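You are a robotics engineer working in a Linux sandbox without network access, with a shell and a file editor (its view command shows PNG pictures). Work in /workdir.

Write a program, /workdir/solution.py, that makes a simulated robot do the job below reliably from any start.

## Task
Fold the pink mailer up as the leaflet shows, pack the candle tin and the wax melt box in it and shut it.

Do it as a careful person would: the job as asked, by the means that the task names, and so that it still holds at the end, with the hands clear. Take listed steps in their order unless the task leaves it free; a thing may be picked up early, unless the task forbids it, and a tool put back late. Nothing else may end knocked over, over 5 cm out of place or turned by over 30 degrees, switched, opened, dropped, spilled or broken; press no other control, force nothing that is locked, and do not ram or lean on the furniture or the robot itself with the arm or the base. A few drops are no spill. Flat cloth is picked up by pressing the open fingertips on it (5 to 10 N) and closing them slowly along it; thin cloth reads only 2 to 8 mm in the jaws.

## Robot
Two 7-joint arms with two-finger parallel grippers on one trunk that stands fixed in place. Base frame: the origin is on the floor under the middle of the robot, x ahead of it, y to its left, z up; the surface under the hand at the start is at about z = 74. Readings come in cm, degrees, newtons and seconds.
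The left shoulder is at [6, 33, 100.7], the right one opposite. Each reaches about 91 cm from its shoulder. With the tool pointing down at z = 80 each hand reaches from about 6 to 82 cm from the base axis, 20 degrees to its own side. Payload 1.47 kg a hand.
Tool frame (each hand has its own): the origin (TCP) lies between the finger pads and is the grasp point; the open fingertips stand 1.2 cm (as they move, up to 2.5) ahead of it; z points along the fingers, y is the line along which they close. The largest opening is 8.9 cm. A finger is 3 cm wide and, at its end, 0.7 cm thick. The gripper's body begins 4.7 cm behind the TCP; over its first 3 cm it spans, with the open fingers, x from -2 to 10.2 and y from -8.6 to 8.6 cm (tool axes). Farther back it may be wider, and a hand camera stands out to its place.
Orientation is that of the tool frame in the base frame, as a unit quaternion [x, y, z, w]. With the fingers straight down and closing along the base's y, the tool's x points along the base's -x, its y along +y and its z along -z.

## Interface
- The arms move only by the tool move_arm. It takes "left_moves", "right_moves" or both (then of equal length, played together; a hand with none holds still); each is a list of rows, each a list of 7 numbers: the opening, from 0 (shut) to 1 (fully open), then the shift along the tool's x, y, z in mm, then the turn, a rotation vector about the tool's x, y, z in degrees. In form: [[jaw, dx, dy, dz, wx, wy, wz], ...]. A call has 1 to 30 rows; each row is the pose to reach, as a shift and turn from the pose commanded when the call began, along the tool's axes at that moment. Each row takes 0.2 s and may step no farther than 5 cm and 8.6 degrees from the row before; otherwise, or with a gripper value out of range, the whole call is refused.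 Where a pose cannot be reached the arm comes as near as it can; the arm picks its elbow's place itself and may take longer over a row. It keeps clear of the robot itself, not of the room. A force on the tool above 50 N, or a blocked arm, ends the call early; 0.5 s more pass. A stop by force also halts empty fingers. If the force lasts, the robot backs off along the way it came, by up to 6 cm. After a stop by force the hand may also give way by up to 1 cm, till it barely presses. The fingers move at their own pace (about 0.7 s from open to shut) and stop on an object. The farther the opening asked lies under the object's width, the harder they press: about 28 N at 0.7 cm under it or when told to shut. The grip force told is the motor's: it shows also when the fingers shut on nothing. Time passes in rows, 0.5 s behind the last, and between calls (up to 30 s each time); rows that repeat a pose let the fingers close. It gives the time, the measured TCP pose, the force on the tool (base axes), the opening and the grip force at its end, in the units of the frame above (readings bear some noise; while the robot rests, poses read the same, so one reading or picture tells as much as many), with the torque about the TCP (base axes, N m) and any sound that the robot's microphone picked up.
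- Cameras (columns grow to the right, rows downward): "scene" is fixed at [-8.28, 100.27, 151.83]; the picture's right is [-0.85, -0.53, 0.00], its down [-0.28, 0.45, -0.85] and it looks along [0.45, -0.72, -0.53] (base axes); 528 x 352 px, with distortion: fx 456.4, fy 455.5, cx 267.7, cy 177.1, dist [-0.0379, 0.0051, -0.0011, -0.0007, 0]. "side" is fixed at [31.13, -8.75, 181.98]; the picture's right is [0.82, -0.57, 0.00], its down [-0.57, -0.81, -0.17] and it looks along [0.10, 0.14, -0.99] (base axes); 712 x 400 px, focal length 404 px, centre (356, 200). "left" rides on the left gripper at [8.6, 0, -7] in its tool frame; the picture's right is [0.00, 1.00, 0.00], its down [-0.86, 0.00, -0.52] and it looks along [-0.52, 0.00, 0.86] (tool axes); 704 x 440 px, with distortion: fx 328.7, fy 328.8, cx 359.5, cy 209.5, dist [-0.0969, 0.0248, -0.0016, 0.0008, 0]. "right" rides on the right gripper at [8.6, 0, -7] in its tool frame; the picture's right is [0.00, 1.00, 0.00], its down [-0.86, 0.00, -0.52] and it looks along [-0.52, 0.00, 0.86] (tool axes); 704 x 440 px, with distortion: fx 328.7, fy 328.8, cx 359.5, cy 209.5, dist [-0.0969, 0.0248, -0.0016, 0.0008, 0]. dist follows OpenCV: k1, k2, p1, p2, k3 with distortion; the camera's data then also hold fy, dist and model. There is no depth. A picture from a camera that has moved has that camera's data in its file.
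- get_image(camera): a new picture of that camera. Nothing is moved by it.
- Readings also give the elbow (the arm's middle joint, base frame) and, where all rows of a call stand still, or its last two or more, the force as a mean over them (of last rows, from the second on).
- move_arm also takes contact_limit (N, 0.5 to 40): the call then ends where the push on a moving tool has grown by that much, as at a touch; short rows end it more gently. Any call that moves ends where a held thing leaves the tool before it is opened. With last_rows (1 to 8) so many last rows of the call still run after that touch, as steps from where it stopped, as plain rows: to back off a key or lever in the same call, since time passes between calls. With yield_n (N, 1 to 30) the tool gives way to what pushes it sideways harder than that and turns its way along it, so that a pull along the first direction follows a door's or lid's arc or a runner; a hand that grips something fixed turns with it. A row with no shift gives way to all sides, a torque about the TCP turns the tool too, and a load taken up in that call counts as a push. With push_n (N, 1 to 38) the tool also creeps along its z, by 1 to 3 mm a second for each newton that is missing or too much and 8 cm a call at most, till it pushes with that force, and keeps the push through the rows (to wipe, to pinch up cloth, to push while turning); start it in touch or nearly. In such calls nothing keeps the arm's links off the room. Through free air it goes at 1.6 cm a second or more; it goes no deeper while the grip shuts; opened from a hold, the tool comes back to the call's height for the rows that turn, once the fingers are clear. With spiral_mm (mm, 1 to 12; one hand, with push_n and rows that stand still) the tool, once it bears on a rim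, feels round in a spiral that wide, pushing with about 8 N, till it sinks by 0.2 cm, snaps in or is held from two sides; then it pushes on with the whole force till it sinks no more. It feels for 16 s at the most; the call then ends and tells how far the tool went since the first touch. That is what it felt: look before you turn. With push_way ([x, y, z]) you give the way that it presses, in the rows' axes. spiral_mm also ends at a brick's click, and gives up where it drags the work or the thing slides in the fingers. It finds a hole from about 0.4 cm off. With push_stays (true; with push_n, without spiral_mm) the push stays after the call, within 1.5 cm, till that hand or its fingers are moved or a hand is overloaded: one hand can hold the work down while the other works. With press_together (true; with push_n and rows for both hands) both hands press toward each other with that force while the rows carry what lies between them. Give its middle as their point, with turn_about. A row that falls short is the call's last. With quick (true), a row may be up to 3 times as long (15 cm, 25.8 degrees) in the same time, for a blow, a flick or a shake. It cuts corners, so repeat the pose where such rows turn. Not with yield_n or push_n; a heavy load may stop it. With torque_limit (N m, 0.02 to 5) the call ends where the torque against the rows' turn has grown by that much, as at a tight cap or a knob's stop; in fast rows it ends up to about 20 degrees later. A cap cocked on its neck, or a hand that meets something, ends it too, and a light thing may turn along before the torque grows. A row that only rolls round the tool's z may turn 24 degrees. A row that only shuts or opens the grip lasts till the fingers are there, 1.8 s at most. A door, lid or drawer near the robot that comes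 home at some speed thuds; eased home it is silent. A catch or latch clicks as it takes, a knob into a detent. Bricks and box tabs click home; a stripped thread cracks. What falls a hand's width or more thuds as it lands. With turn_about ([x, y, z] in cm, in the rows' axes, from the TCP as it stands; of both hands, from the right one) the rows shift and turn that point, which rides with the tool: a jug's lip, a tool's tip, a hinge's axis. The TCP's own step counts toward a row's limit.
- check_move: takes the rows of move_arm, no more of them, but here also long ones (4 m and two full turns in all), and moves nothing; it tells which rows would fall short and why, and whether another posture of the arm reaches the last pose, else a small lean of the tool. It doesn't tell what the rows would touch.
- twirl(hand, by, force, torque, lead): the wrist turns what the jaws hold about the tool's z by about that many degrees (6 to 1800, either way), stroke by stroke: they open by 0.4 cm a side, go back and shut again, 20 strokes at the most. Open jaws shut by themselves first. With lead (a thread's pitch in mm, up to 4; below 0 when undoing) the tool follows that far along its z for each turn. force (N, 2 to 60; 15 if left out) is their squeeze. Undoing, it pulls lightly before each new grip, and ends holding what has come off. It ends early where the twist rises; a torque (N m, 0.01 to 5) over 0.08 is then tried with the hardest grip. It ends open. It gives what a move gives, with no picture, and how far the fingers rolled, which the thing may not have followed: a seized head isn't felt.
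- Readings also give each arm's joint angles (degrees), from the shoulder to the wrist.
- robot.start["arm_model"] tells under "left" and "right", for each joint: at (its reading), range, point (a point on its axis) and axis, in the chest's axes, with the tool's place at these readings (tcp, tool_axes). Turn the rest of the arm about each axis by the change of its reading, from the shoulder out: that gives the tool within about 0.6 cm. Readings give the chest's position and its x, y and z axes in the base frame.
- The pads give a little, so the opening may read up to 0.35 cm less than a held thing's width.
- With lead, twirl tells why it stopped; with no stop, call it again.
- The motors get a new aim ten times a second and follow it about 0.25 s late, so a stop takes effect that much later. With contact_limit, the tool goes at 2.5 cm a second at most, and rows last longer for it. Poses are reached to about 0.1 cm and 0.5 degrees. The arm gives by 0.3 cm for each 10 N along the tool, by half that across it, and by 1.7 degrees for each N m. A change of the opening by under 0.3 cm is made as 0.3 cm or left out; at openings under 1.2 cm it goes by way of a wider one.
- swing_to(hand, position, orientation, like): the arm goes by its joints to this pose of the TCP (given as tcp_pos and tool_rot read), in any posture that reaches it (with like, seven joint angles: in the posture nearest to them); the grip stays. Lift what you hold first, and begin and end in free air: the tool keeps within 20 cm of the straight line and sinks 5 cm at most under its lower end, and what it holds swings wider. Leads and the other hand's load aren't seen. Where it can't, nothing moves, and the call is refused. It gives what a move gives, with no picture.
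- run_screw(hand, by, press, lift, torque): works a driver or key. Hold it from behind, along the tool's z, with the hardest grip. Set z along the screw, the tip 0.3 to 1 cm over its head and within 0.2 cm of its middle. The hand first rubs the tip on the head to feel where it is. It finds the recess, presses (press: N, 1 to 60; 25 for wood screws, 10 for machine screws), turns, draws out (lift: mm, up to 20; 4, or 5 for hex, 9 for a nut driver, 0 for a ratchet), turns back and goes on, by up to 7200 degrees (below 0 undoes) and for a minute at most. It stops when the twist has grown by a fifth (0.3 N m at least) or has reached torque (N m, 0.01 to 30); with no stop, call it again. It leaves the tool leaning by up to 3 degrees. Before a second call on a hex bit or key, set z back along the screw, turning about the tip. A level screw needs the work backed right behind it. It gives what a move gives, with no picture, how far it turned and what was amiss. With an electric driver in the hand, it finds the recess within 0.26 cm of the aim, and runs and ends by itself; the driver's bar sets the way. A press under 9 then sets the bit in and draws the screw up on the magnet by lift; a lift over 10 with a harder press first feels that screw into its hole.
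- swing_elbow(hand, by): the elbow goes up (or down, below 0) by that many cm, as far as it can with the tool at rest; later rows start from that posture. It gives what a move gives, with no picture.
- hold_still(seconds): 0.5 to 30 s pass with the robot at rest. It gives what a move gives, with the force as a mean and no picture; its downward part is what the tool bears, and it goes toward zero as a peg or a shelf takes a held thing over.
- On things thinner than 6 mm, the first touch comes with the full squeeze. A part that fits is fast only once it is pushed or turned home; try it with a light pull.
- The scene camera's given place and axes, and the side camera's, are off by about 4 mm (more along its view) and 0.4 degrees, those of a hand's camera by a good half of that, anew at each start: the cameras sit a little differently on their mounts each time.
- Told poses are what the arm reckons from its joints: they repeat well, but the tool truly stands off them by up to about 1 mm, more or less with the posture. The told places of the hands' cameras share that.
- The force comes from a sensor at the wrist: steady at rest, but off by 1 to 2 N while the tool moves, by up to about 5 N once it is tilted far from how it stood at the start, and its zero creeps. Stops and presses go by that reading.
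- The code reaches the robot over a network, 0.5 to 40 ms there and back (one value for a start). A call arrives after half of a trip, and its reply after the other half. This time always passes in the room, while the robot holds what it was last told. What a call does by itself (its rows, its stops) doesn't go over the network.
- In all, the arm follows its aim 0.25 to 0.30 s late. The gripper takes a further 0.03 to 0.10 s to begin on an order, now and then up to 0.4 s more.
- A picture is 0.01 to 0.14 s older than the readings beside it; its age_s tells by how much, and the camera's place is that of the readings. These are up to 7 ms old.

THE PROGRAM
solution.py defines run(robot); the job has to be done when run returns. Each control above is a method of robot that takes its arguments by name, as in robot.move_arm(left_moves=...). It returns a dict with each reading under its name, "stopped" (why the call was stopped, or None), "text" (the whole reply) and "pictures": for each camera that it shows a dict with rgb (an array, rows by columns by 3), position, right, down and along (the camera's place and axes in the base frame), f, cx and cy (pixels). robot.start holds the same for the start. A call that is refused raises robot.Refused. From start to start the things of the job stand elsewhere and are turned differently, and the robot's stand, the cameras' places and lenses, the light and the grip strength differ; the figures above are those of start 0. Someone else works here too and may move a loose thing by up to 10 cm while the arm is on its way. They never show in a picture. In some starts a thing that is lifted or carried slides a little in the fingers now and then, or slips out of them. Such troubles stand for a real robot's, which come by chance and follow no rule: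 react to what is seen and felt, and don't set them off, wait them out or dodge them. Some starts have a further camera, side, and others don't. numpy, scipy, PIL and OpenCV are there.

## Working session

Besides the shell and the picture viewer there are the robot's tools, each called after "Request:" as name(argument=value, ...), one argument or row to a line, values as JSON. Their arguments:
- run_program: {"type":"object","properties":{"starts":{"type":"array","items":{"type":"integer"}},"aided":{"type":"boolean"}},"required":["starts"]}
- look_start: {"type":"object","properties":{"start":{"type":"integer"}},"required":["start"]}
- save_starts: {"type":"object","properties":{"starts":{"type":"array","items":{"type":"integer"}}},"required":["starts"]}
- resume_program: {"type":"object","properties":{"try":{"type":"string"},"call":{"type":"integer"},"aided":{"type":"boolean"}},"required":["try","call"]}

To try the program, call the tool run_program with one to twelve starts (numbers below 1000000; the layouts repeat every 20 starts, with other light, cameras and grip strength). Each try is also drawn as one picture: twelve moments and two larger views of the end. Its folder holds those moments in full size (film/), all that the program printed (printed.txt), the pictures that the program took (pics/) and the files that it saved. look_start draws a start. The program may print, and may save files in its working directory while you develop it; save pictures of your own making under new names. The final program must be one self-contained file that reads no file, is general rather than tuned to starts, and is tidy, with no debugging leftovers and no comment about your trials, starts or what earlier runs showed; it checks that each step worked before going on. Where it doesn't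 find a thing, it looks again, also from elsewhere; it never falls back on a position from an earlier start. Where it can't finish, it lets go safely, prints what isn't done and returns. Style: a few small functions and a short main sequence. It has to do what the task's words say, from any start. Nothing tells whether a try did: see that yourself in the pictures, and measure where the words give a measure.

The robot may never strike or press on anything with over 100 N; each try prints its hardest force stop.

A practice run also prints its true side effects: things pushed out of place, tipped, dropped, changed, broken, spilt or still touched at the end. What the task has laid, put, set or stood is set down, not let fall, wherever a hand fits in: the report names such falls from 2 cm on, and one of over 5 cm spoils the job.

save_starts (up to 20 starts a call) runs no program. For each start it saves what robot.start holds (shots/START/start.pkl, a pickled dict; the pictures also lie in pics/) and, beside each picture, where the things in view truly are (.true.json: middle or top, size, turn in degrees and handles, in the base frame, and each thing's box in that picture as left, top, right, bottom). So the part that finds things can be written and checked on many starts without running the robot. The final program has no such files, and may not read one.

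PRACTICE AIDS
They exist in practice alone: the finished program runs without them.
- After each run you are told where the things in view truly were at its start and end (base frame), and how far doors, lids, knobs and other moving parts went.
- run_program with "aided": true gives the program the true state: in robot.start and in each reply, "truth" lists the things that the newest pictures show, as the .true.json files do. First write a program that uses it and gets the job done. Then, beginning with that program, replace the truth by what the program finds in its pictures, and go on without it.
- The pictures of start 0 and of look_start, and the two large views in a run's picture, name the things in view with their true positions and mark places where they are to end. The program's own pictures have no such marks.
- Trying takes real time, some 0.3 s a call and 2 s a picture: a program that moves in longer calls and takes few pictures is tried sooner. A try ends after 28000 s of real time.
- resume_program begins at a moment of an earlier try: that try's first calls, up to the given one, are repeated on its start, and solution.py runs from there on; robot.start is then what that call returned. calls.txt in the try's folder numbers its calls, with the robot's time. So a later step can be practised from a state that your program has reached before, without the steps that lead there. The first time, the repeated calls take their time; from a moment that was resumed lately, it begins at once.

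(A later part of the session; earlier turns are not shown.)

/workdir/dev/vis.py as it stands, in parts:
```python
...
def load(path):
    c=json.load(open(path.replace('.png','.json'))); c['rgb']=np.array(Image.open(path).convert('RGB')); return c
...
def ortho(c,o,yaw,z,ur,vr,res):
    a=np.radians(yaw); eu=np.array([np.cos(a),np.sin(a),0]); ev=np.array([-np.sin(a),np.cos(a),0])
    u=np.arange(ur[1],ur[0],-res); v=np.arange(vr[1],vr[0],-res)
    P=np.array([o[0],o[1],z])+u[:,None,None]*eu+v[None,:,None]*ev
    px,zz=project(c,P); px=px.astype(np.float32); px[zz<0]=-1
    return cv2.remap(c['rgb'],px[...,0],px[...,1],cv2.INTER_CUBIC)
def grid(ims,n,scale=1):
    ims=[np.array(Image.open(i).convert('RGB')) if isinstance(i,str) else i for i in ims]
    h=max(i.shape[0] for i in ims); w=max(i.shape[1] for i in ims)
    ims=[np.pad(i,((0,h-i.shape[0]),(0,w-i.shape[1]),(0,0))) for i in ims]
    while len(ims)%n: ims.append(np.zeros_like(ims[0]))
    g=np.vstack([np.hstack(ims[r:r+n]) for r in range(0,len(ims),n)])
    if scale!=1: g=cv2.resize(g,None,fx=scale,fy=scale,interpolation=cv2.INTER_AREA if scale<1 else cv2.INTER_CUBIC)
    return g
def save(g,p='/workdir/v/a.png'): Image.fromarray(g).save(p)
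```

```bash
cd /workdir; cat dev/lib0.py; echo ------; cat dev/lib1.py
```

```text
import numpy as np, cv2, json, time
from scipy.spatial.transform import Rotation as Rot
np.set_printoptions(precision=2, suppress=True, linewidth=160)
DOWN = np.diag([-1.0, 1.0, -1.0])
X, Y, Z = np.eye(3)
HANDS = ('left', 'right')
def rot(axis, deg): return Rot.from_rotvec(np.asarray(axis, float) * np.radians(deg)).as_matrix()
def ang(A, B): return np.degrees(Rot.from_matrix(A.T @ B).magnitude())
def T(yaw, tu=0.0, tv=0.0):
    """tool down with camera yaw; hand leans toward +u by tu and toward +v by tv"""
    return rot(Y, tu) @ rot(X, -tv) @ rot(Z, yaw) @ DOWN
def tiplen(j): return float(np.interp(j, [0, .125, .25, .375, .5, .625, .75, .875, 1], [2.44, 2.5, 2.51, 2.46, 2.36, 2.21, 2.0, 1.68, 1.22]))
def at(P, R, j, side=0, back=0.0, out=0.0, x=0.0):
    return (np.asarray(P) - R @ np.array([x, side * (j * 4.44 + out), tiplen(j) - back]), R, j)
class Frame:
    def __init__(s, x, y, yaw, z=74.0): s.o = np.array([x, y, z], float); s.R = rot(Z, yaw); s.yaw = yaw
    def __call__(s, u, v, h=0.0): return s.o + s.R @ np.array([u, v, h], float)
    def inv(s, P): return s.R.T @ (P - s.o)
class Short(Exception): pass
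class Bot:
    def __init__(s, robot):
        s.r = robot; s.last = robot.start; s.cmd = {}; s.jaw = {}; s.n = 0; s.log = open('log.txt', 'w')
        for h in HANDS:
            s.cmd[h] = s.pose(h); s.jaw[h] = min(1.0, max(0.0, s.last[h + '_opening'] / 8.88))
    def pose(s, h): return np.array(s.last[h + '_tcp_pos'], float), Rot.from_quat(s.last[h + '_tool_rot']).as_matrix()
    def force(s, h): return np.array(s.last.get(h + '_mean force', s.last[h + '_force']))
    def call(s, name, **kw):
        r = getattr(s.r, name)(**kw); s.n += 1
        if 'time' in r and name != 'check_move': s.last = r
        odd = [l for l in r['text'].split('\n') if not l.startswith(('time', 'left_', 'right_', 'chest', 'left joints', 'right joints', 'taken'))]
        if odd: print('  #', s.n, ' | '.join(odd).replace('the force on the tool changed by as much as was asked; the commanded pose now lies on the row\'s line, as far along as the tool got', 'touch').replace("the commanded pose is now the measured one", "")[:200])
        if name != 'get_image':
            s.log.write(f'{s.n} {name} t={s.last["time"]} {odd}\n' + ''.join(f'   {h} p={s.pose(h)[0]} F={s.force(h)} open={s.last[h+"_opening"]} g={s.last[h+"_grasp_force"]} q={np.round(s.last[h+"_joint angles"]).astype(int)}\n' for h in HANDS)); s.log.flush()
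        return r
    def move(s, step=4.5, turn=8.3, **kw):
        paths = {h: kw.pop(h) for h in HANDS if h in kw}
        paths = {h: (w if isinstance(w, list) else [w]) for h, w in paths.items() if w is not None}
        N = max(len(w) for w in paths.values())
        dense = {h: [] for h in paths}; cur = {h: (*s.cmd[h], s.jaw[h]) for h in paths}
        for i in range(N):
            nxt = {}; n = 1
            for h, w in paths.items():
                t = w[min(i, len(w) - 1)]; c = cur[h]
                nxt[h] = (c[0] if t[0] is None else np.array(t[0], float), c[1] if t[1] is None else t[1], c[2] if t[2] is None else t[2])
                n = max(n, np.ceil(np.linalg.norm(nxt[h][0] - c[0]) / step - 1e-6), np.ceil(ang(c[1], nxt[h][1]) / turn - 1e-6))
            for h in paths:
                c, t = cur[h], nxt[h]; rv = Rot.from_matrix(c[1].T @ t[1]).as_rotvec()
                for k in range(1, int(n) + 1):
                    u = k / n
                    dense[h].append((c[0] + u * (t[0] - c[0]), c[1] @ Rot.from_rotvec(u * rv).as_matrix(), c[2] + u * (t[2] - c[2])))
            cur = nxt
        M = len(next(iter(dense.values())))
        for a in range(0, M, 30):
            args = {}
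            for h in dense:
                p0, R0 = s.cmd[h]
                args[h + '_moves'] = [[float(np.clip(j,0,1)), *map(float, 10 * R0.T @ (p - p0)), *map(float, np.degrees(Rot.from_matrix(R0.T @ R).as_rotvec()))] for p, R, j in dense[h][a:a + 30]]
            s.call('move_arm', **args, **kw)
            for h in dense:
                p, R, j = dense[h][a:a + 30][-1]; s.jaw[h] = j; q, Q = s.pose(h)
                e, re, f = np.linalg.norm(q - p), ang(R, Q), np.linalg.norm(s.force(h))
                free = f < 2.5 and (e > 0.15 or re > 0.7)
                s.cmd[h] = (q, Q) if s.last['stopped'] or free or 'push_n' in kw else (p, R)
                if not s.last['stopped'] and (e > 1.0 + 0.1 * f or re > 4) and 'push_n' not in kw:
                    s.show(); raise Short(f'{h} err {q-p} {re:.1f}')
            if s.last['stopped']: break
        return s.last['stopped']
    def show(s, tag=''):
        for h in HANDS:
            p, R = s.pose(h)
            print(f'{tag} t={s.last["time"]} {h} p={p} F={s.force(h)} open={s.last[h+"_opening"]} g={s.last[h+"_grasp_force"]} q={np.round(s.last[h+"_joint angles"]).astype(int)}')
    def pic(s, cam):
        s.lastpic = s.call('get_image', camera=cam)
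        return s.lastpic['pictures'][cam]
STAY = (None, None, None)
def truth(b, cams=('side',)):
    T = {}
    for c in cams:
        b.pic(c)
        for t in b.lastpic.get('truth', []): T[t['name'].replace('pink mailer ', '')] = t
    return T
def angles(b, tag='', cams=('side',), all=False):
    T = truth(b, cams); m = T.get('pink mailer', {})
    short = lambda n: ''.join(w[0] for w in n.split()).upper() if n != 'lid' else 'lid'
    print(f'[{b.n}]', tag, f't={b.last["time"]}', m.get('centre'), m.get('yaw'), m.get('tilt'), ' '.join(f'{short(n)}={t["now"]:.1f}' for n, t in sorted(T.items()) if 'now' in t and (all or abs(t['now']) > 0.7)), 'FL', b.force('left'), 'FR', b.force('right'))
    return T
def point(b, h, side=0):
    p, R = b.pose(h); j = b.last[h + '_opening'] / 8.88
    return p + R @ np.array([0, side * j * 4.44, tiplen(j)])
def roll(b, **by):
    n = int(np.ceil(max(abs(v) for v in by.values()) / 23.5))
    b.call('move_arm', **{h + '_moves': [[b.jaw[h], 0, 0, 0, 0, 0, -a * k / n] for k in range(1, n + 1)] for h, a in by.items()})
    for h, a in by.items(): b.cmd[h] = (b.cmd[h][0], b.cmd[h][1] @ rot(Z, -a))
def hold(b, h, P, R, n=15):
    b.move(**{h: at(P - [0, 0, 1.0], R, 0.0)}, contact_limit=5, step=0.25)
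    b.move(**{h: [STAY] * 3}, push_n=n, push_stays=True, push_way=list(R.T @ -Z))
------
def turned(pose, P, axis, deg):
    Q = rot(axis, deg); return (P + Q @ (pose[0] - P), Q @ pose[1], pose[2])
def sub(M, u, v, yaw): p = M(u, v); return Frame(p[0], p[1], M.yaw + yaw)
def locate(b, tag='', cams=('scene',)):
    T = angles(b, tag, cams); m = T['pink mailer']; c = np.array(m['centre'][:2]); ys = []
    for n, t in T.items():
        if n.endswith('outer wall'): d = (np.array(t['pivot'][:2]) - c) * (1 if n[0] == 'l' else -1); ys.append(np.degrees(np.arctan2(d[1], d[0])) - 90)
    return Frame(*c, np.mean(ys + [m['yaw'] + 90]))
def bear(b, h, force, reach=1.5):
    """Lower until touch, then press with force. Returns (touch pose, offset of the pressing command)."""
    if not b.move(**{h: (b.cmd[h][0] - reach * Z, None, None)}, contact_limit=5, step=0.2): print('no touch')
    p = b.cmd[h][0]; f0 = b.force(h)[2]
    b.move(**{h: [(p - 0.6 * Z, None, None)] * 3})
    f = b.force(h); k = np.clip((f[2] - f0) / 0.6, 10, 30); d = 0.6 + (force - f[2]) / k
    side = np.array([f[0], f[1], 0]) / max(f[2], 5) * force / 16
    return p, -d * Z + side * min(1, 0.5 / (np.linalg.norm(side) + 1e-9))
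def press(b, h, P, R, force=15, high=6):
    b.move(**{h: [at(P + high * Z, R, 0.0), at(P + 0.8 * Z, R, 0.0)]})
    p, d = bear(b, h, force, 2.0)
    b.move(**{h: [(p + d, None, None)] * 3}); print('press', h, b.force(h))
def wait(b, s): b.call('hold_still', seconds=s)
def prise(b, h, F, L, yaw, th0=0.0, top=45, dwell=3):
    """F: origin on the crease, +u from the flap toward its parent. yaw: local camera yaw (90 or 270)."""
    o = 1 if yaw % 360 == 90 else -1
    pad = -0.15 if th0 == 0 else 0.3
    tilt = -3.0 if th0 == 0 else 0.0
    s = L * np.sin(np.radians(th0)); C = np.array([pad + 0.6, 0, 0.3])
    def span(l):
        Q = rot(Y, l); a = Q @ X; c = C + Q @ [-0.6, 0, s] - [0, 0, 0.15]
        return a @ c + np.sqrt((a @ c) ** 2 - c @ c + L * L)
    def pose(l, d, extra):
        R = F.R @ T(yaw, l + tilt, 0); w = span(l)
        P = F(*(C + rot(Y, l) @ [-0.6 + extra / 2, 0, 0])) + d
        return at(P, R, (w + extra) / 8.88, -o)
    b.move(**{h: [pose(0, 8 * Z, 0.6), pose(0, 0.7 * Z, 0.6)]})
    p, d = bear(b, h, 23); z = (p - pose(0, 0 * Z, 0.6)[0]) * Z; d = d + z; sq = -0.6; e = F.R @ X
    b.move(**{h: [pose(0, d, 0.6)] * 2 + [pose(0, d, sq)] * 3 + [pose(0, d + 0.3 * e, sq)]})
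    b.move(**{h: [pose(l, d + e * min(0.7, 0.3 + l / 50), sq) for l in [*np.arange(1.5, 24, 1.5), *np.linspace(24, top, 8)]] + [STAY] * 2})
    print('prised', d, b.force(h), b.last[h + '_opening'], b.last[h + '_grasp_force'])
    wait(b, dwell)
    back = top - 0.42 * (top + th0) - 3
    b.move(**{h: [pose(l, d + 0.4 * e, sq) for l in np.linspace(top, back, 5)[1:]] + [pose(back, (d + z) / 2, 0.3), pose(back, z + 0.3 * Z, 1.4), pose(back, z + 0.5 * Z, 1.4), pose(back, 6 * Z, 1.4), pose(0, 9 * Z, 1.4)]})
def seize(b, h, F, L, yaw, th0, lean=-15, s=3.2):
    o = 1 if yaw % 360 == 90 else -1; R = F.R @ T(yaw, lean, 0)
    def pose(th, extra=0.0, up=0.0):
        a = np.radians(th); m = np.radians(90 + lean - th)
        E = F(-L * np.cos(a) - 0.15 * np.sin(a), 0, 0.15 + L * np.sin(a) - 0.15 * np.cos(a) + up)
        w = s * np.tan(m) + 0.3 / np.cos(m) if m > 0.01 else 0.0
        return at(E, R, (w + 2 * extra) / 8.88, o, back=s, out=-extra)
    b.move(**{h: [pose(th0, 1.5, 7), pose(th0, 1.5), pose(th0, 0.4)] + [pose(a, 0, -0.2) for a in np.linspace(th0, 90 + lean, 7)] + [STAY] * 2})
```

```bash
cd /workdir; cat dev/geo.py; echo ------; cat dev/e1.py; echo -----; cat dev/vis.py; echo ----; cat dev/kin.py
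```

```text
import numpy as np, sys
sys.path.insert(0, '/workdir/dev')
from lib0 import rot, T, at, tiplen, Frame, X, Y, Z
def hand_boxes(j):
    g = 4.44 * j; t = tiplen(j); B = {}
    for s in (1, -1):
        y = lambda a, b: tuple(sorted((s * a, s * b)))
        B[f'tip{s}'] = ((-1.55, 1.55), y(g, g + .7), (t - .8, t))
        B[f'fin{s}'] = ((-1.55, 1.55), y(g, g + 1.3), (t - 4, t - .8))
        B[f'mid{s}'] = ((-.7, .7), y(g + .3, g + 3.0), (t - 5.6, t - 4.0))
        B[f'link{s}'] = ((-.7, .7), y(g * .5, min(g + 4.8, 8.8)), (t - 7.4, t - 5.4))
    B['palm'] = ((-2.3, 2.3), (-4.7, 4.7), (-8, -4.4)); B['palm2'] = ((-3.3, 3.3), (-4.7, 4.7), (-12, -8))
    B['back'] = ((-5.6, -3), (-1.6, 1.6), (-11.5, -7.7)); B['cam'] = ((7.6, 10.8), (-1.5, 1.5), (-9.5, -6.0))
    B['brk'] = ((3, 9), (-.8, .8), (-10.5, -8.2)); B['flange'] = ((-3.7, 3.7), (-3.7, 3.7), (-18, -12)); B['wrist'] = ((-4.6, 4.6), (-4.6, 4.6), (-32, -18))
    return {k: np.array(v, float) for k, v in B.items()}
def hand_pts(pose):
    p, R, j = pose; out = {}
    for k, b in hand_boxes(j).items():
        g = np.stack(np.meshgrid(*[np.linspace(a, c, max(2, int((c - a) / .7) + 1)) for a, c in b]), -1).reshape(-1, 3)
        out[k] = p + g @ R.T
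    return out
def dist(pose, clouds, skip=()):
    p, R, j = pose; res = []
    for k, b in hand_boxes(j).items():
        if k.startswith(tuple(skip)) and skip: continue
        for n, P in clouds.items():
            q = np.abs((P - p) @ R - b.mean(1)) - (b[:, 1] - b[:, 0]) / 2
            res.append((float((np.linalg.norm(np.maximum(q, 0), axis=1) + np.minimum(q.max(1), 0)).min()), k, n))
    return sorted(res)
def fill(poly, res=.4):
    import cv2
    poly = np.array(poly, float); lo, hi = poly.min(0), poly.max(0)
    g = np.stack(np.meshgrid(np.arange(lo[0], hi[0] + res, res), np.arange(lo[1], hi[1] + res, res)), -1).reshape(-1, 2)
    c = poly.astype(np.float32); g = g[[cv2.pointPolygonTest(c, (float(a), float(b)), False) >= 0 for a, b in g]]
    e = [a + (b - a) * t for a, b in zip(poly, np.roll(poly, -1, 0)) for t in np.linspace(0, 1, int(np.linalg.norm(b - a) / .25) + 2)]
    return np.c_[np.vstack([g, e]), np.full(len(g) + len(e), .15)]
rect = lambda a, b, c, d: [(a, c), (b, c), (b, d), (a, d)]
PAN = {'base': (None, None, None, rect(-5.65, 5.65, -9.33, 9.33)),
       'FW': ('base', (-5.65, 0), Y, rect(-12.5, -5.65, -9, 9)), 'BW': ('base', (5.65, 0), -Y, rect(5.65, 12.55, -9, 9)),
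       'lid': ('BW', (12.55, 0), -Y, rect(12.55, 23.51, -8.2, 8.2)), 'TF': ('lid', (23.51, 0), -Y, [(23.51, -7.75), (28.5, -7.75), (29.75, -6), (29.75, 6), (28.5, 7.75), (23.51, 7.75)])}
for n, s in (('L', 1), ('R', -1)):
    m = lambda P: [(u, s * v) for u, v in P]
    ear = [(5.95, 9), (12.3, 9), (12.1, 11.8), (10.7, 14.2), (5.95, 14.2)]
    PAN[n + 'FE'] = ('FW', (0, 9 * s), s * X, m([(-u, v) for u, v in ear])); PAN[n + 'BE'] = ('BW', (0, 9 * s), s * X, m(ear))
    PAN[n + 'OW'] = ('base', (0, 9.33 * s), s * X, m(rect(-5.8, 5.8, 9.33, 16.23))); PAN[n + 'WT'] = (n + 'OW', (0, 16.23 * s), s * X, m(rect(-5.6, 5.6, 16.23, 16.91)))
    PAN[n + 'IW'] = (n + 'WT', (0, 16.91 * s), s * X, m([(-5.4, 16.91), (5.4, 16.91), (5.05, 23.65), (-5.05, 23.65)]))
    PAN[n + 'LW'] = ('lid', (0, 8.2 * s), s * X, m([(12.8, 8.2), (22.8, 8.2), (20.8, 14.2), (17.6, 14.2), (14.9, 11.8)]))
PTS = {k: fill(v[3]) for k, v in PAN.items()}
def mailer(M, **ang):
    F = {'base': (np.eye(3), np.zeros(3))}; out = {}
    for k, (par, o, ax, _) in PAN.items():
        if par:
            Q = rot(ax, ang.get(k, ang.get(k[1:], 0) if len(k) == 3 and k[0] in 'LR' else 0)); o = np.array([*o, .15]); R, t = F[par]; F[k] = (R @ Q, t + R @ (o - Q @ o))
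        R, t = F[k]; out[k] = M.o + (PTS[k] @ R.T + t) @ M.R.T
    return out
def report(pose, clouds, skip=('tip',), n=3, other=None):
    c = dict(clouds)
    if other is not None: c.update({'o.' + k: v for k, v in hand_pts(other).items()})
    low = sorted((float(v[:, 2].min() - 74), k, 'table') for k, v in hand_pts(pose).items() if not k.startswith(('tip', 'fin')))
    return ' '.join(f'{k}/{m}={d:.1f}' for d, k, m in sorted(dist(pose, c, skip) + low[:1])[:n])
------
def run(robot):
    b = Bot(robot); M = Frame(38.4, 17.6, 3); b.jaw['left'] = 0.0
    g = (*b.cmd['left'], 0.0)
    def e(t): return np.array([np.cos(np.radians(t)), 0, np.sin(np.radians(t))])
    def ch(bb, l, a=75, short=0.0):
        H2 = np.array([5.65, 0, .15]) + 6.9 * e(bb) + 10.96 * e(bb + l) - short * e(bb + l / 2)
        q = turned(g, M(23.51, 0, .15), -M.R @ Y, a - 75); return (q[0] + M(*H2) - M(23.51, 0, .15), q[1], 0.0)
    def st(tag): angles(b, tag, ('scene',))
    b.move(left=[ch(a, 0, 75 + a / 3, 0.1) for a in range(6, 61, 6)] + [STAY] * 12); st('60')
    b.move(left=[ch(a, 0, 65 + a / 2, 0.1) for a in range(54, 11, -6)] + [ch(10, -8, 65), ch(12, -15, 65), STAY]); st('down')
    b.move(left=[ch(18, -25, 65), ch(25, -35, 65), ch(35, -45, 65), STAY]); st('tent')
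    b.move(left=[ch(a, -45 - (a - 35) / 7, 75) for a in range(43, 100, 8)] + [STAY]); st('99')
    b.move(left=[ch(a, -45 - (a - 35) / 7, 75) for a in range(106, 128, 7)] + [STAY] * 2); st('127')
    for a in (135, 142, 150):
        b.move(left=[ch(a, -60, 75)] * 3); st(f'{a}')
    wait(b, 6); st('w')
    b.move(left=[ch(a, -60 + (150 - a) * 0.4, 75) for a in range(140, 80, -8)] + [STAY]); st('84')
    b.move(left=[(None, None, 0.6)] * 3); st('rel')
    b.move(left=[(b.cmd['left'][0] + 10 * Z, None, 0.6)]); st('up')
-----
import numpy as np, cv2, json, glob
from PIL import Image
def load(path):
    c=json.load(open(path.replace('.png','.json'))); c['rgb']=np.array(Image.open(path).convert('RGB')); return c
def project(c,P):
    d=np.asarray(P,float)-np.array(c['position']); z=d@np.array(c['along']); x=d@np.array(c['right'])/z; y=d@np.array(c['down'])/z
    k=c.get('dist')
    if k is not None:
        r2=np.minimum(x*x+y*y,3.0); g=1+k[0]*r2+k[1]*r2*r2
        x,y=x*g+2*k[2]*x*y+k[3]*(r2+2*x*x), y*g+k[2]*(r2+2*y*y)+2*k[3]*x*y
    return np.stack([c['cx']+c['f']*x, c['cy']+c.get('fy',c['f'])*y],-1), z
def ortho(c,o,yaw,z,ur,vr,res):
    a=np.radians(yaw); eu=np.array([np.cos(a),np.sin(a),0]); ev=np.array([-np.sin(a),np.cos(a),0])
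    u=np.arange(ur[1],ur[0],-res); v=np.arange(vr[1],vr[0],-res)
    P=np.array([o[0],o[1],z])+u[:,None,None]*eu+v[None,:,None]*ev
    px,zz=project(c,P); px=px.astype(np.float32); px[zz<0]=-1
    return cv2.remap(c['rgb'],px[...,0],px[...,1],cv2.INTER_CUBIC)
def grid(ims,n,scale=1):
    ims=[np.array(Image.open(i).convert('RGB')) if isinstance(i,str) else i for i in ims]
    h=max(i.shape[0] for i in ims); w=max(i.shape[1] for i in ims)
    ims=[np.pad(i,((0,h-i.shape[0]),(0,w-i.shape[1]),(0,0))) for i in ims]
    while len(ims)%n: ims.append(np.zeros_like(ims[0]))
    g=np.vstack([np.hstack(ims[r:r+n]) for r in range(0,len(ims),n)])
    if scale!=1: g=cv2.resize(g,None,fx=scale,fy=scale,interpolation=cv2.INTER_AREA if scale<1 else cv2.INTER_CUBIC)
    return g
def save(g,p='/workdir/v/a.png'): Image.fromarray(g).save(p)
----
import numpy as np, pickle
from scipy.spatial.transform import Rotation as Rot
S0 = pickle.load(open('/workdir/shots/9/start.pkl', 'rb'))
class Arm:
    def __init__(s, h):
        m = S0['arm_model'][h]; s.q0 = np.radians(m['at']); s.lim = np.radians(m['range']); c = np.array([0, 0, 100.7])
        s.p = np.array(m['point']) + c; s.a = np.array(m['axis']); s.tcp = np.array(m['tcp']) + c; s.R = np.array(m['tool_axes']).T
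    def fk(s, q):
        R = np.eye(3); t = np.zeros(3); P = []; A = []
        for i in range(7):
            P.append(R @ s.p[i] + t); A.append(R @ s.a[i])
            Q = Rot.from_rotvec(s.a[i] * (q[i] - s.q0[i])).as_matrix()
            t = t + R @ (s.p[i] - Q @ s.p[i]); R = R @ Q
        return R @ s.tcp + t, R @ s.R, np.array(P), np.array(A)
    def ik(s, p, R, q, it=60):
        q = q.copy()
        for k in range(it):
            t, Q, P, A = s.fk(q)
            e = np.r_[p - t, 20 * Rot.from_matrix(R @ Q.T).as_rotvec()]
            if np.linalg.norm(e) < 0.02: break
            J = np.vstack([np.cross(A, t - P).T, 20 * A.T]); e *= min(1, 8 / np.linalg.norm(e))
            for _ in range(3):
                d = J.T @ np.linalg.solve(J @ J.T + 1.0 * np.eye(6), e)
                bad = ((q + d < s.lim[:, 0]) | (q + d > s.lim[:, 1]))
                if not bad.any(): break
                J = J * ~bad
            q = np.clip(q + d, s.lim[:, 0], s.lim[:, 1])
        t, Q, P, A = s.fk(q)
        return q, np.linalg.norm(np.r_[p - t, 20 * Rot.from_matrix(R @ Q.T).as_rotvec()])
if __name__ == '__main__':
    for h in ('left', 'right'):
        a = Arm(h); q = a.q0.copy()
        best = max((np.linalg.norm(a.fk(np.r_[q[:3], np.radians(e), q[4:]])[2][4] - a.p[0]), e) for e in range(-3, 60))
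        print(h, 'max', best, 'min', np.linalg.norm(a.fk(np.r_[q[:3], np.radians(181), q[4:]])[2][4] - a.p[0]))
    print(Arm('left').fk(np.radians([43,-51,-3,181,-27,38,-26]))[:3], Arm('right').fk(np.radians([45,74,-28,22,48,118,-144]))[:3])
```

View /workdir/start0/pics/000_side.png

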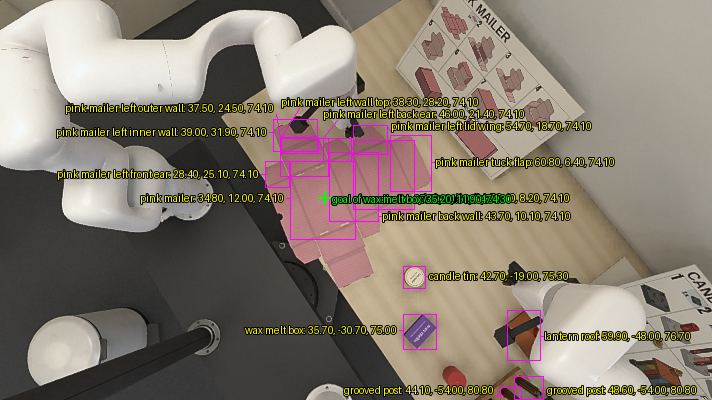

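View /workdir/start0/pics/000_scene.png

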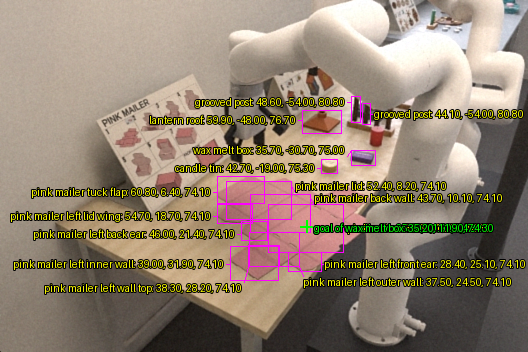

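```bash
cd /workdir; python3 - <<'E'
import json
t=json.load(open('shots/9/pics/000_scene.true.json'))
for x in t['things']: print(json.dumps(x)[:700])
E
ls runs/027_start9 runs/027_start9/*/ | head -60; cat runs/027_start9/calls.txt | cut -c1-150 | head -60
```

```text
{"name": "pink mailer", "centre": [39.6, 17.5, 74.1], "size": [18.6, 11.3, 0.3], "yaw": -87.0, "tilt": 0, "foot_top_z": [74.0, 74.3], "box": [256, 188, 321, 248]}
{"name": "candle tin", "centre": [43.9, -16.3, 75.3], "size": [5.4, 5.4, 2.6], "yaw": 21.0, "tilt": 0, "foot_top_z": [74.0, 76.5], "box": [298, 131, 316, 147]}
{"name": "pink mailer inside", "top": [40.0, 17.5, 74.3], "size": [14.2, 8.6], "yaw": -87.0}
{"name": "wax melt box", "centre": [65.0, -4.6, 75.0], "size": [7.2, 4.6, 2.0], "yaw": -135.0, "tilt": 0, "foot_top_z": [74.0, 76.0], "box": [213, 139, 242, 157]}
{"name": "pink mailer right inner wall", "centre": [40.7, -2.8, 74.1], "handles": [[40.9, -5.4, 74.1]], "moves": "turns", "axis": [-1.0, -0.06, 0.0], "pivot": [40.5, 0.6, 74.1], "now": 0.0, "shut_open": [90.0, 0.0], "box": [285, 159, 326, 177]}
{"name": "pink mailer left outer wall", "centre": [38.9, 30.2, 74.1], "moves": "turns", "axis": [1.0, 0.06, 0.0], "pivot": [39.1, 26.8, 74.1], "now": -0.0, "shut_open": [90.0, 0.0], "box": [246, 238, 308, 274]}
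{"name": "pink mailer right wall top", "centre": [40.5, 0.9, 74.1], "moves": "turns", "axis": [-1.0, -0.06, 0.0], "pivot": [40.5, 1.3, 74.1], "now": 0.0, "shut_open": [90.0, 0.0], "box": [284, 171, 324, 179]}
{"name": "pink mailer left wall top", "centre": [38.7, 34.0, 74.1], "moves": "turns", "axis": [1.0, 0.06, 0.0], "pivot": [38.7, 33.7, 74.1], "now": 0.0, "shut_open": [90.0, 0.0], "box": [248, 262, 300, 276]}
{"name": "red pillar candle", "centre": [35.9, -34.0, 77.5], "size": [4.5, 4.5, 6.9], "yaw": 90.0, "tilt": 0, "foot_top_z": [74.0, 80.9], "box": [335, 101, 351, 124]}
{"name": "pink mailer left front ear", "centre": [30.0, 28.5, 74.1], "handles": [[30.3, 30.4, 74.1]], "moves": "turns", "axis": [1.0, 0.06, 0.0], "pivot": [29.9, 25.9, 74.1], "now": -0.0, "shut_open": [90.0, 0.0], "box": [305, 247, 340, 271]}
{"name": "pink mailer left back ear", "centre": [47.9, 29.5, 74.1], "handles": [[47.4, 31.4, 74.1]], "moves": "turns", "axis": [1.0, 0.06, 0.0], "pivot": [48.3, 26.9, 74.1], "now": 0.0, "shut_open": [90.0, 0.0], "box": [225, 232, 255, 255]}
{"name": "pink mailer front wall", "centre": [30.5, 17.0, 74.1], "moves": "turns", "axis": [-0.06, 1.0, 0.0], "pivot": [34.0, 17.2, 74.1], "now": 0.0, "shut_open": [90.0, 0.0], "box": [308, 195, 349, 254]}
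{"name": "pink mailer back wall", "centre": [48.7, 18.0, 74.1], "moves": "turns", "axis": [0.06, -1.0, 0.0], "pivot": [45.2, 17.8, 74.1], "now": -0.0, "shut_open": [90.0, 0.0], "box": [227, 185, 277, 238]}
{"name": "pink mailer left inner wall", "centre": [38.5, 37.7, 74.1], "handles": [[38.3, 40.4, 74.1]], "moves": "turns", "axis": [1.0, 0.06, 0.0], "pivot": [38.7, 34.4, 74.1], "now": 0.0, "shut_open": [90.0, 0.0], "box": [238, 265, 299, 304]}
{"name": "pink mailer right outer wall", "centre": [40.3, 4.7, 74.1], "moves": "turns", "axis": [-1.0, -0.06, 0.0], "pivot": [40.1, 8.2, 74.1], "now": -0.0, "shut_open": [90.0, 0.0], "box": [277, 173, 326, 195]}
{"name": "pink mailer right back ear", "centre": [49.2, 6.5, 74.1], "handles": [[48.9, 4.5, 74.1]], "moves": "turns", "axis": [-1.0, -0.06, 0.0], "pivot": [49.3, 9.0, 74.1], "now": 0.0, "shut_open": [90.0, 0.0], "box": [252, 174, 280, 188]}
runs/027_start9:
calls.txt
film
film.png
log.txt
pics
printed.txt
solution.py

runs/027_start9/film/:
00_55s.png
01_61s.png
02_70s.png
03_73s.png
04_77s.png
05_79s.png
06_81s.png
07_82s.png
08_89s.png
09_91s.png
10_95s.png
11_95s.png

runs/027_start9/pics/:
044_scene.json
044_scene.png
046_scene.json
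046_scene.png
048_scene.json
048_scene.png
050_scene.json
050_scene.png
052_scene.json
052_scene.png
054_scene.json
054_scene.png
056_scene.json
056_scene.png
058_scene.json
058_scene.png
061_scene.json
061_scene.png
063_scene.json
063_scene.png
065_scene.json
065_scene.png
067_scene.json
067_scene.png
1 0.1 s get_image
2 3.5 s move_arm
3 5.5 s move_arm
4 11.9 s move_arm
5 14.9 s move_arm
6 14.9 s get_image
7 17.9 s move_arm
8 20.0 s move_arm
9 21.2 s move_arm
10 23.5 s move_arm
11 29.1 s move_arm
12 32.7 s hold_still
13 35.7 s move_arm
14 35.7 s get_image
15 35.8 s get_image
16 37.0 s move_arm
17 39.0 s move_arm
18 40.2 s move_arm
19 42.6 s move_arm
20 48.2 s move_arm
21 51.7 s hold_still
22 54.7 s move_arm
23 54.7 s get_image
24 54.8 s get_image
25 58.2 s move_arm
26 61.0 s move_arm
27 62.5 s move_arm
28 63.7 s move_arm
29 64.9 s move_arm
30 69.9 s move_arm
31 69.9 s get_image
32 72.7 s move_arm
33 72.8 s get_image
34 74.2 s move_arm
35 74.2 s get_image
36 76.8 s move_arm
37 76.9 s get_image
38 78.7 s move_arm
39 78.7 s get_image
40 79.9 s move_arm
41 80.0 s get_image
42 81.2 s move_arm
43 81.2 s get_image
44 82.4 s move_arm
45 82.5 s get_image
46 89.0 s hold_still
47 89.0 s get_image
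48 91.4 s move_arm
49 91.5 s get_image
50 93.3 s move_arm
51 93.3 s get_image
52 95.3 s move_arm
53 95.4 s get_image
```

```bash
cd /workdir; cat > /tmp/lay.py <<'E'
import sys; sys.path.insert(0,'dev')
from vis import *
import pickle
ims=[]
for s in range(20):
    T={}
    for f in glob.glob(f'shots/{s}/pics/*.true.json'):
        for t in json.load(open(f))['things']: T[t['name']]=t
    S=pickle.load(open(f'shots/{s}/start.pkl','rb'))
    m=T['pink mailer']
    g=lambda n:(T[n]['centre'][:2],T[n]['yaw']) if n in T else None
    print(s,m['centre'][:2],m['yaw']+90,'tin',g('candle tin'),'wax',g('wax melt box'),list(S['pictures']), np.round(S['left_tcp_pos']),np.round(S['right_tcp_pos']))
    c=load(f'shots/{s}/pics/000_side.png') if 'side' in S['pictures'] else load(f'shots/{s}/pics/000_scene.png')
    im=ortho(c,(0,0),0,74,(10,95),(-50,65),0.3).copy()
    cv2.putText(im,str(s),(5,20),0,0.7,(255,255,0),2)
    for x in (20,40,60,80):
        for y in (-40,-20,0,20,40,60): cv2.circle(im,(int((65-y)/.3),int((95-x)/.3)),2,(0,0,255),-1)
    ims.append(im)
save(grid(ims,5))
E
python3 /tmp/lay.py
```

```text
0 [34.8, 12.0] -12.0 tin ([42.7, -19.0], -169.0) wax ([35.7, -30.7], -170.0) ['scene', 'right', 'left', 'side'] [48. 21. 99.] [ 55. -32. 103.]
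1 [37.1, 20.9] 32.0 tin ([31.9, -3.4], -163.0) wax ([61.8, 5.3], -104.0) ['scene', 'right', 'left', 'side'] [ 49.  41. 101.] [ 46.  -8. 102.]
2 [37.0, 17.2] -34.0 tin ([37.6, -17.4], -113.0) wax ([57.3, -11.2], -14.0) ['scene', 'right', 'left', 'side'] [ 46.  26. 101.] [ 38. -11. 108.]
3 [33.7, 13.7] -17.0 tin ([28.4, -18.3], -98.0) wax ([37.5, -13.2], -47.0) ['scene', 'right', 'left', 'side'] [ 49.  21. 100.] [ 61. -26.  98.]
4 [39.5, 19.5] -28.0 tin ([46.0, -11.5], 74.0) wax ([53.5, -22.2], -32.0) ['scene', 'right', 'left', 'side'] [ 40.  23. 107.] [ 38.  -9. 108.]
5 [42.3, 14.7] 22.0 tin ([46.0, -13.8], 143.0) wax ([36.0, -8.9], 107.0) ['scene', 'right', 'left', 'side'] [ 56.  32. 102.] [ 38. -10. 106.]
6 [38.9, 25.4] -38.0 tin ([39.2, -11.4], 171.0) wax ([50.3, -7.8], -5.0) ['scene', 'right', 'left', 'side'] [ 37.  28. 108.] [ 49.  -8. 101.]
7 [34.7, 5.0] 5.0 tin ([47.1, -19.7], -72.0) wax ([33.5, -30.1], 132.0) ['scene', 'right', 'left', 'side'] [ 38.   9. 107.] [ 54. -31. 100.]
8 [32.7, 17.1] 6.0 tin ([36.3, -13.2], -56.0) wax ([52.3, -5.0], -87.0) ['scene', 'right', 'left', 'side'] [ 45.  27. 102.] [ 45.  -9. 103.]
9 [39.6, 17.5] 3.0 tin ([43.9, -16.3], 21.0) wax ([65.0, -4.6], -135.0) ['scene', 'right', 'left', 'side'] [ 39.  25. 108.] [ 44. -14. 105.]
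10 [44.6, 2.1] -4.0 tin ([60.6, -27.4], 86.0) wax ([62.7, -16.9], -20.0) ['scene', 'right', 'left', 'side'] [ 44.  15. 106.] [ 56. -34. 103.]
11 [36.4, 23.0] 20.0 tin ([57.9, 8.4], 80.0) wax ([51.4, -16.0], 52.0) ['scene', 'right', 'left', 'side'] [49. 39. 99.] [ 46.  -3. 106.]
12 [36.9, 20.5] 13.0 tin ([30.8, -1.6], -97.0) wax ([34.6, -19.0], 8.0) ['scene', 'right', 'left', 'side'] [ 51.  40. 107.] [ 52.  -7. 103.]
13 [37.6, 18.8] 16.0 tin ([58.3, -2.2], -8.0) wax ([31.1, -21.4], -34.0) ['scene', 'right', 'left', 'side'] [ 45.  29. 105.] [ 45. -11. 100.]
14 [41.7, 26.0] 14.0 tin ([58.6, -13.1], -72.0) wax ([48.6, -10.5], 150.0) ['scene', 'right', 'left', 'side'] [ 40.  35. 105.] [ 53.  -7. 105.]
15 [53.4, 21.4] 4.0 tin ([53.7, -14.2], -74.0) wax ([66.3, -24.4], 98.0) ['scene', 'right', 'left', 'side'] [ 48.  24. 102.] [ 61. -26.  98.]
16 [33.8, 10.5] -10.0 tin ([31.8, -26.0], 49.0) wax ([43.0, -22.6], -169.0) ['scene', 'right', 'left', 'side'] [ 43.  17. 107.] [ 40. -23. 105.]
17 [41.7, 15.8] 30.0 tin ([46.8, -12.0], 165.0) wax ([61.0, -11.0], 42.0) ['scene', 'right', 'left', 'side'] [ 41.  22. 108.] [ 38. -10. 108.]
18 [34.2, 26.0] -5.0 tin ([46.3, 1.1], -3.0) wax ([31.0, -9.4], -93.0) ['scene', 'right', 'left', 'side'] [ 43.  48. 102.] [46. -5. 97.]
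19 [42.1, 11.2] 8.0 tin ([33.5, -20.5], -38.0) wax ([53.2, -18.7], -15.0) ['scene', 'right', 'left', 'side'] [ 42.  20. 104.] [ 56. -28.  99.]
```

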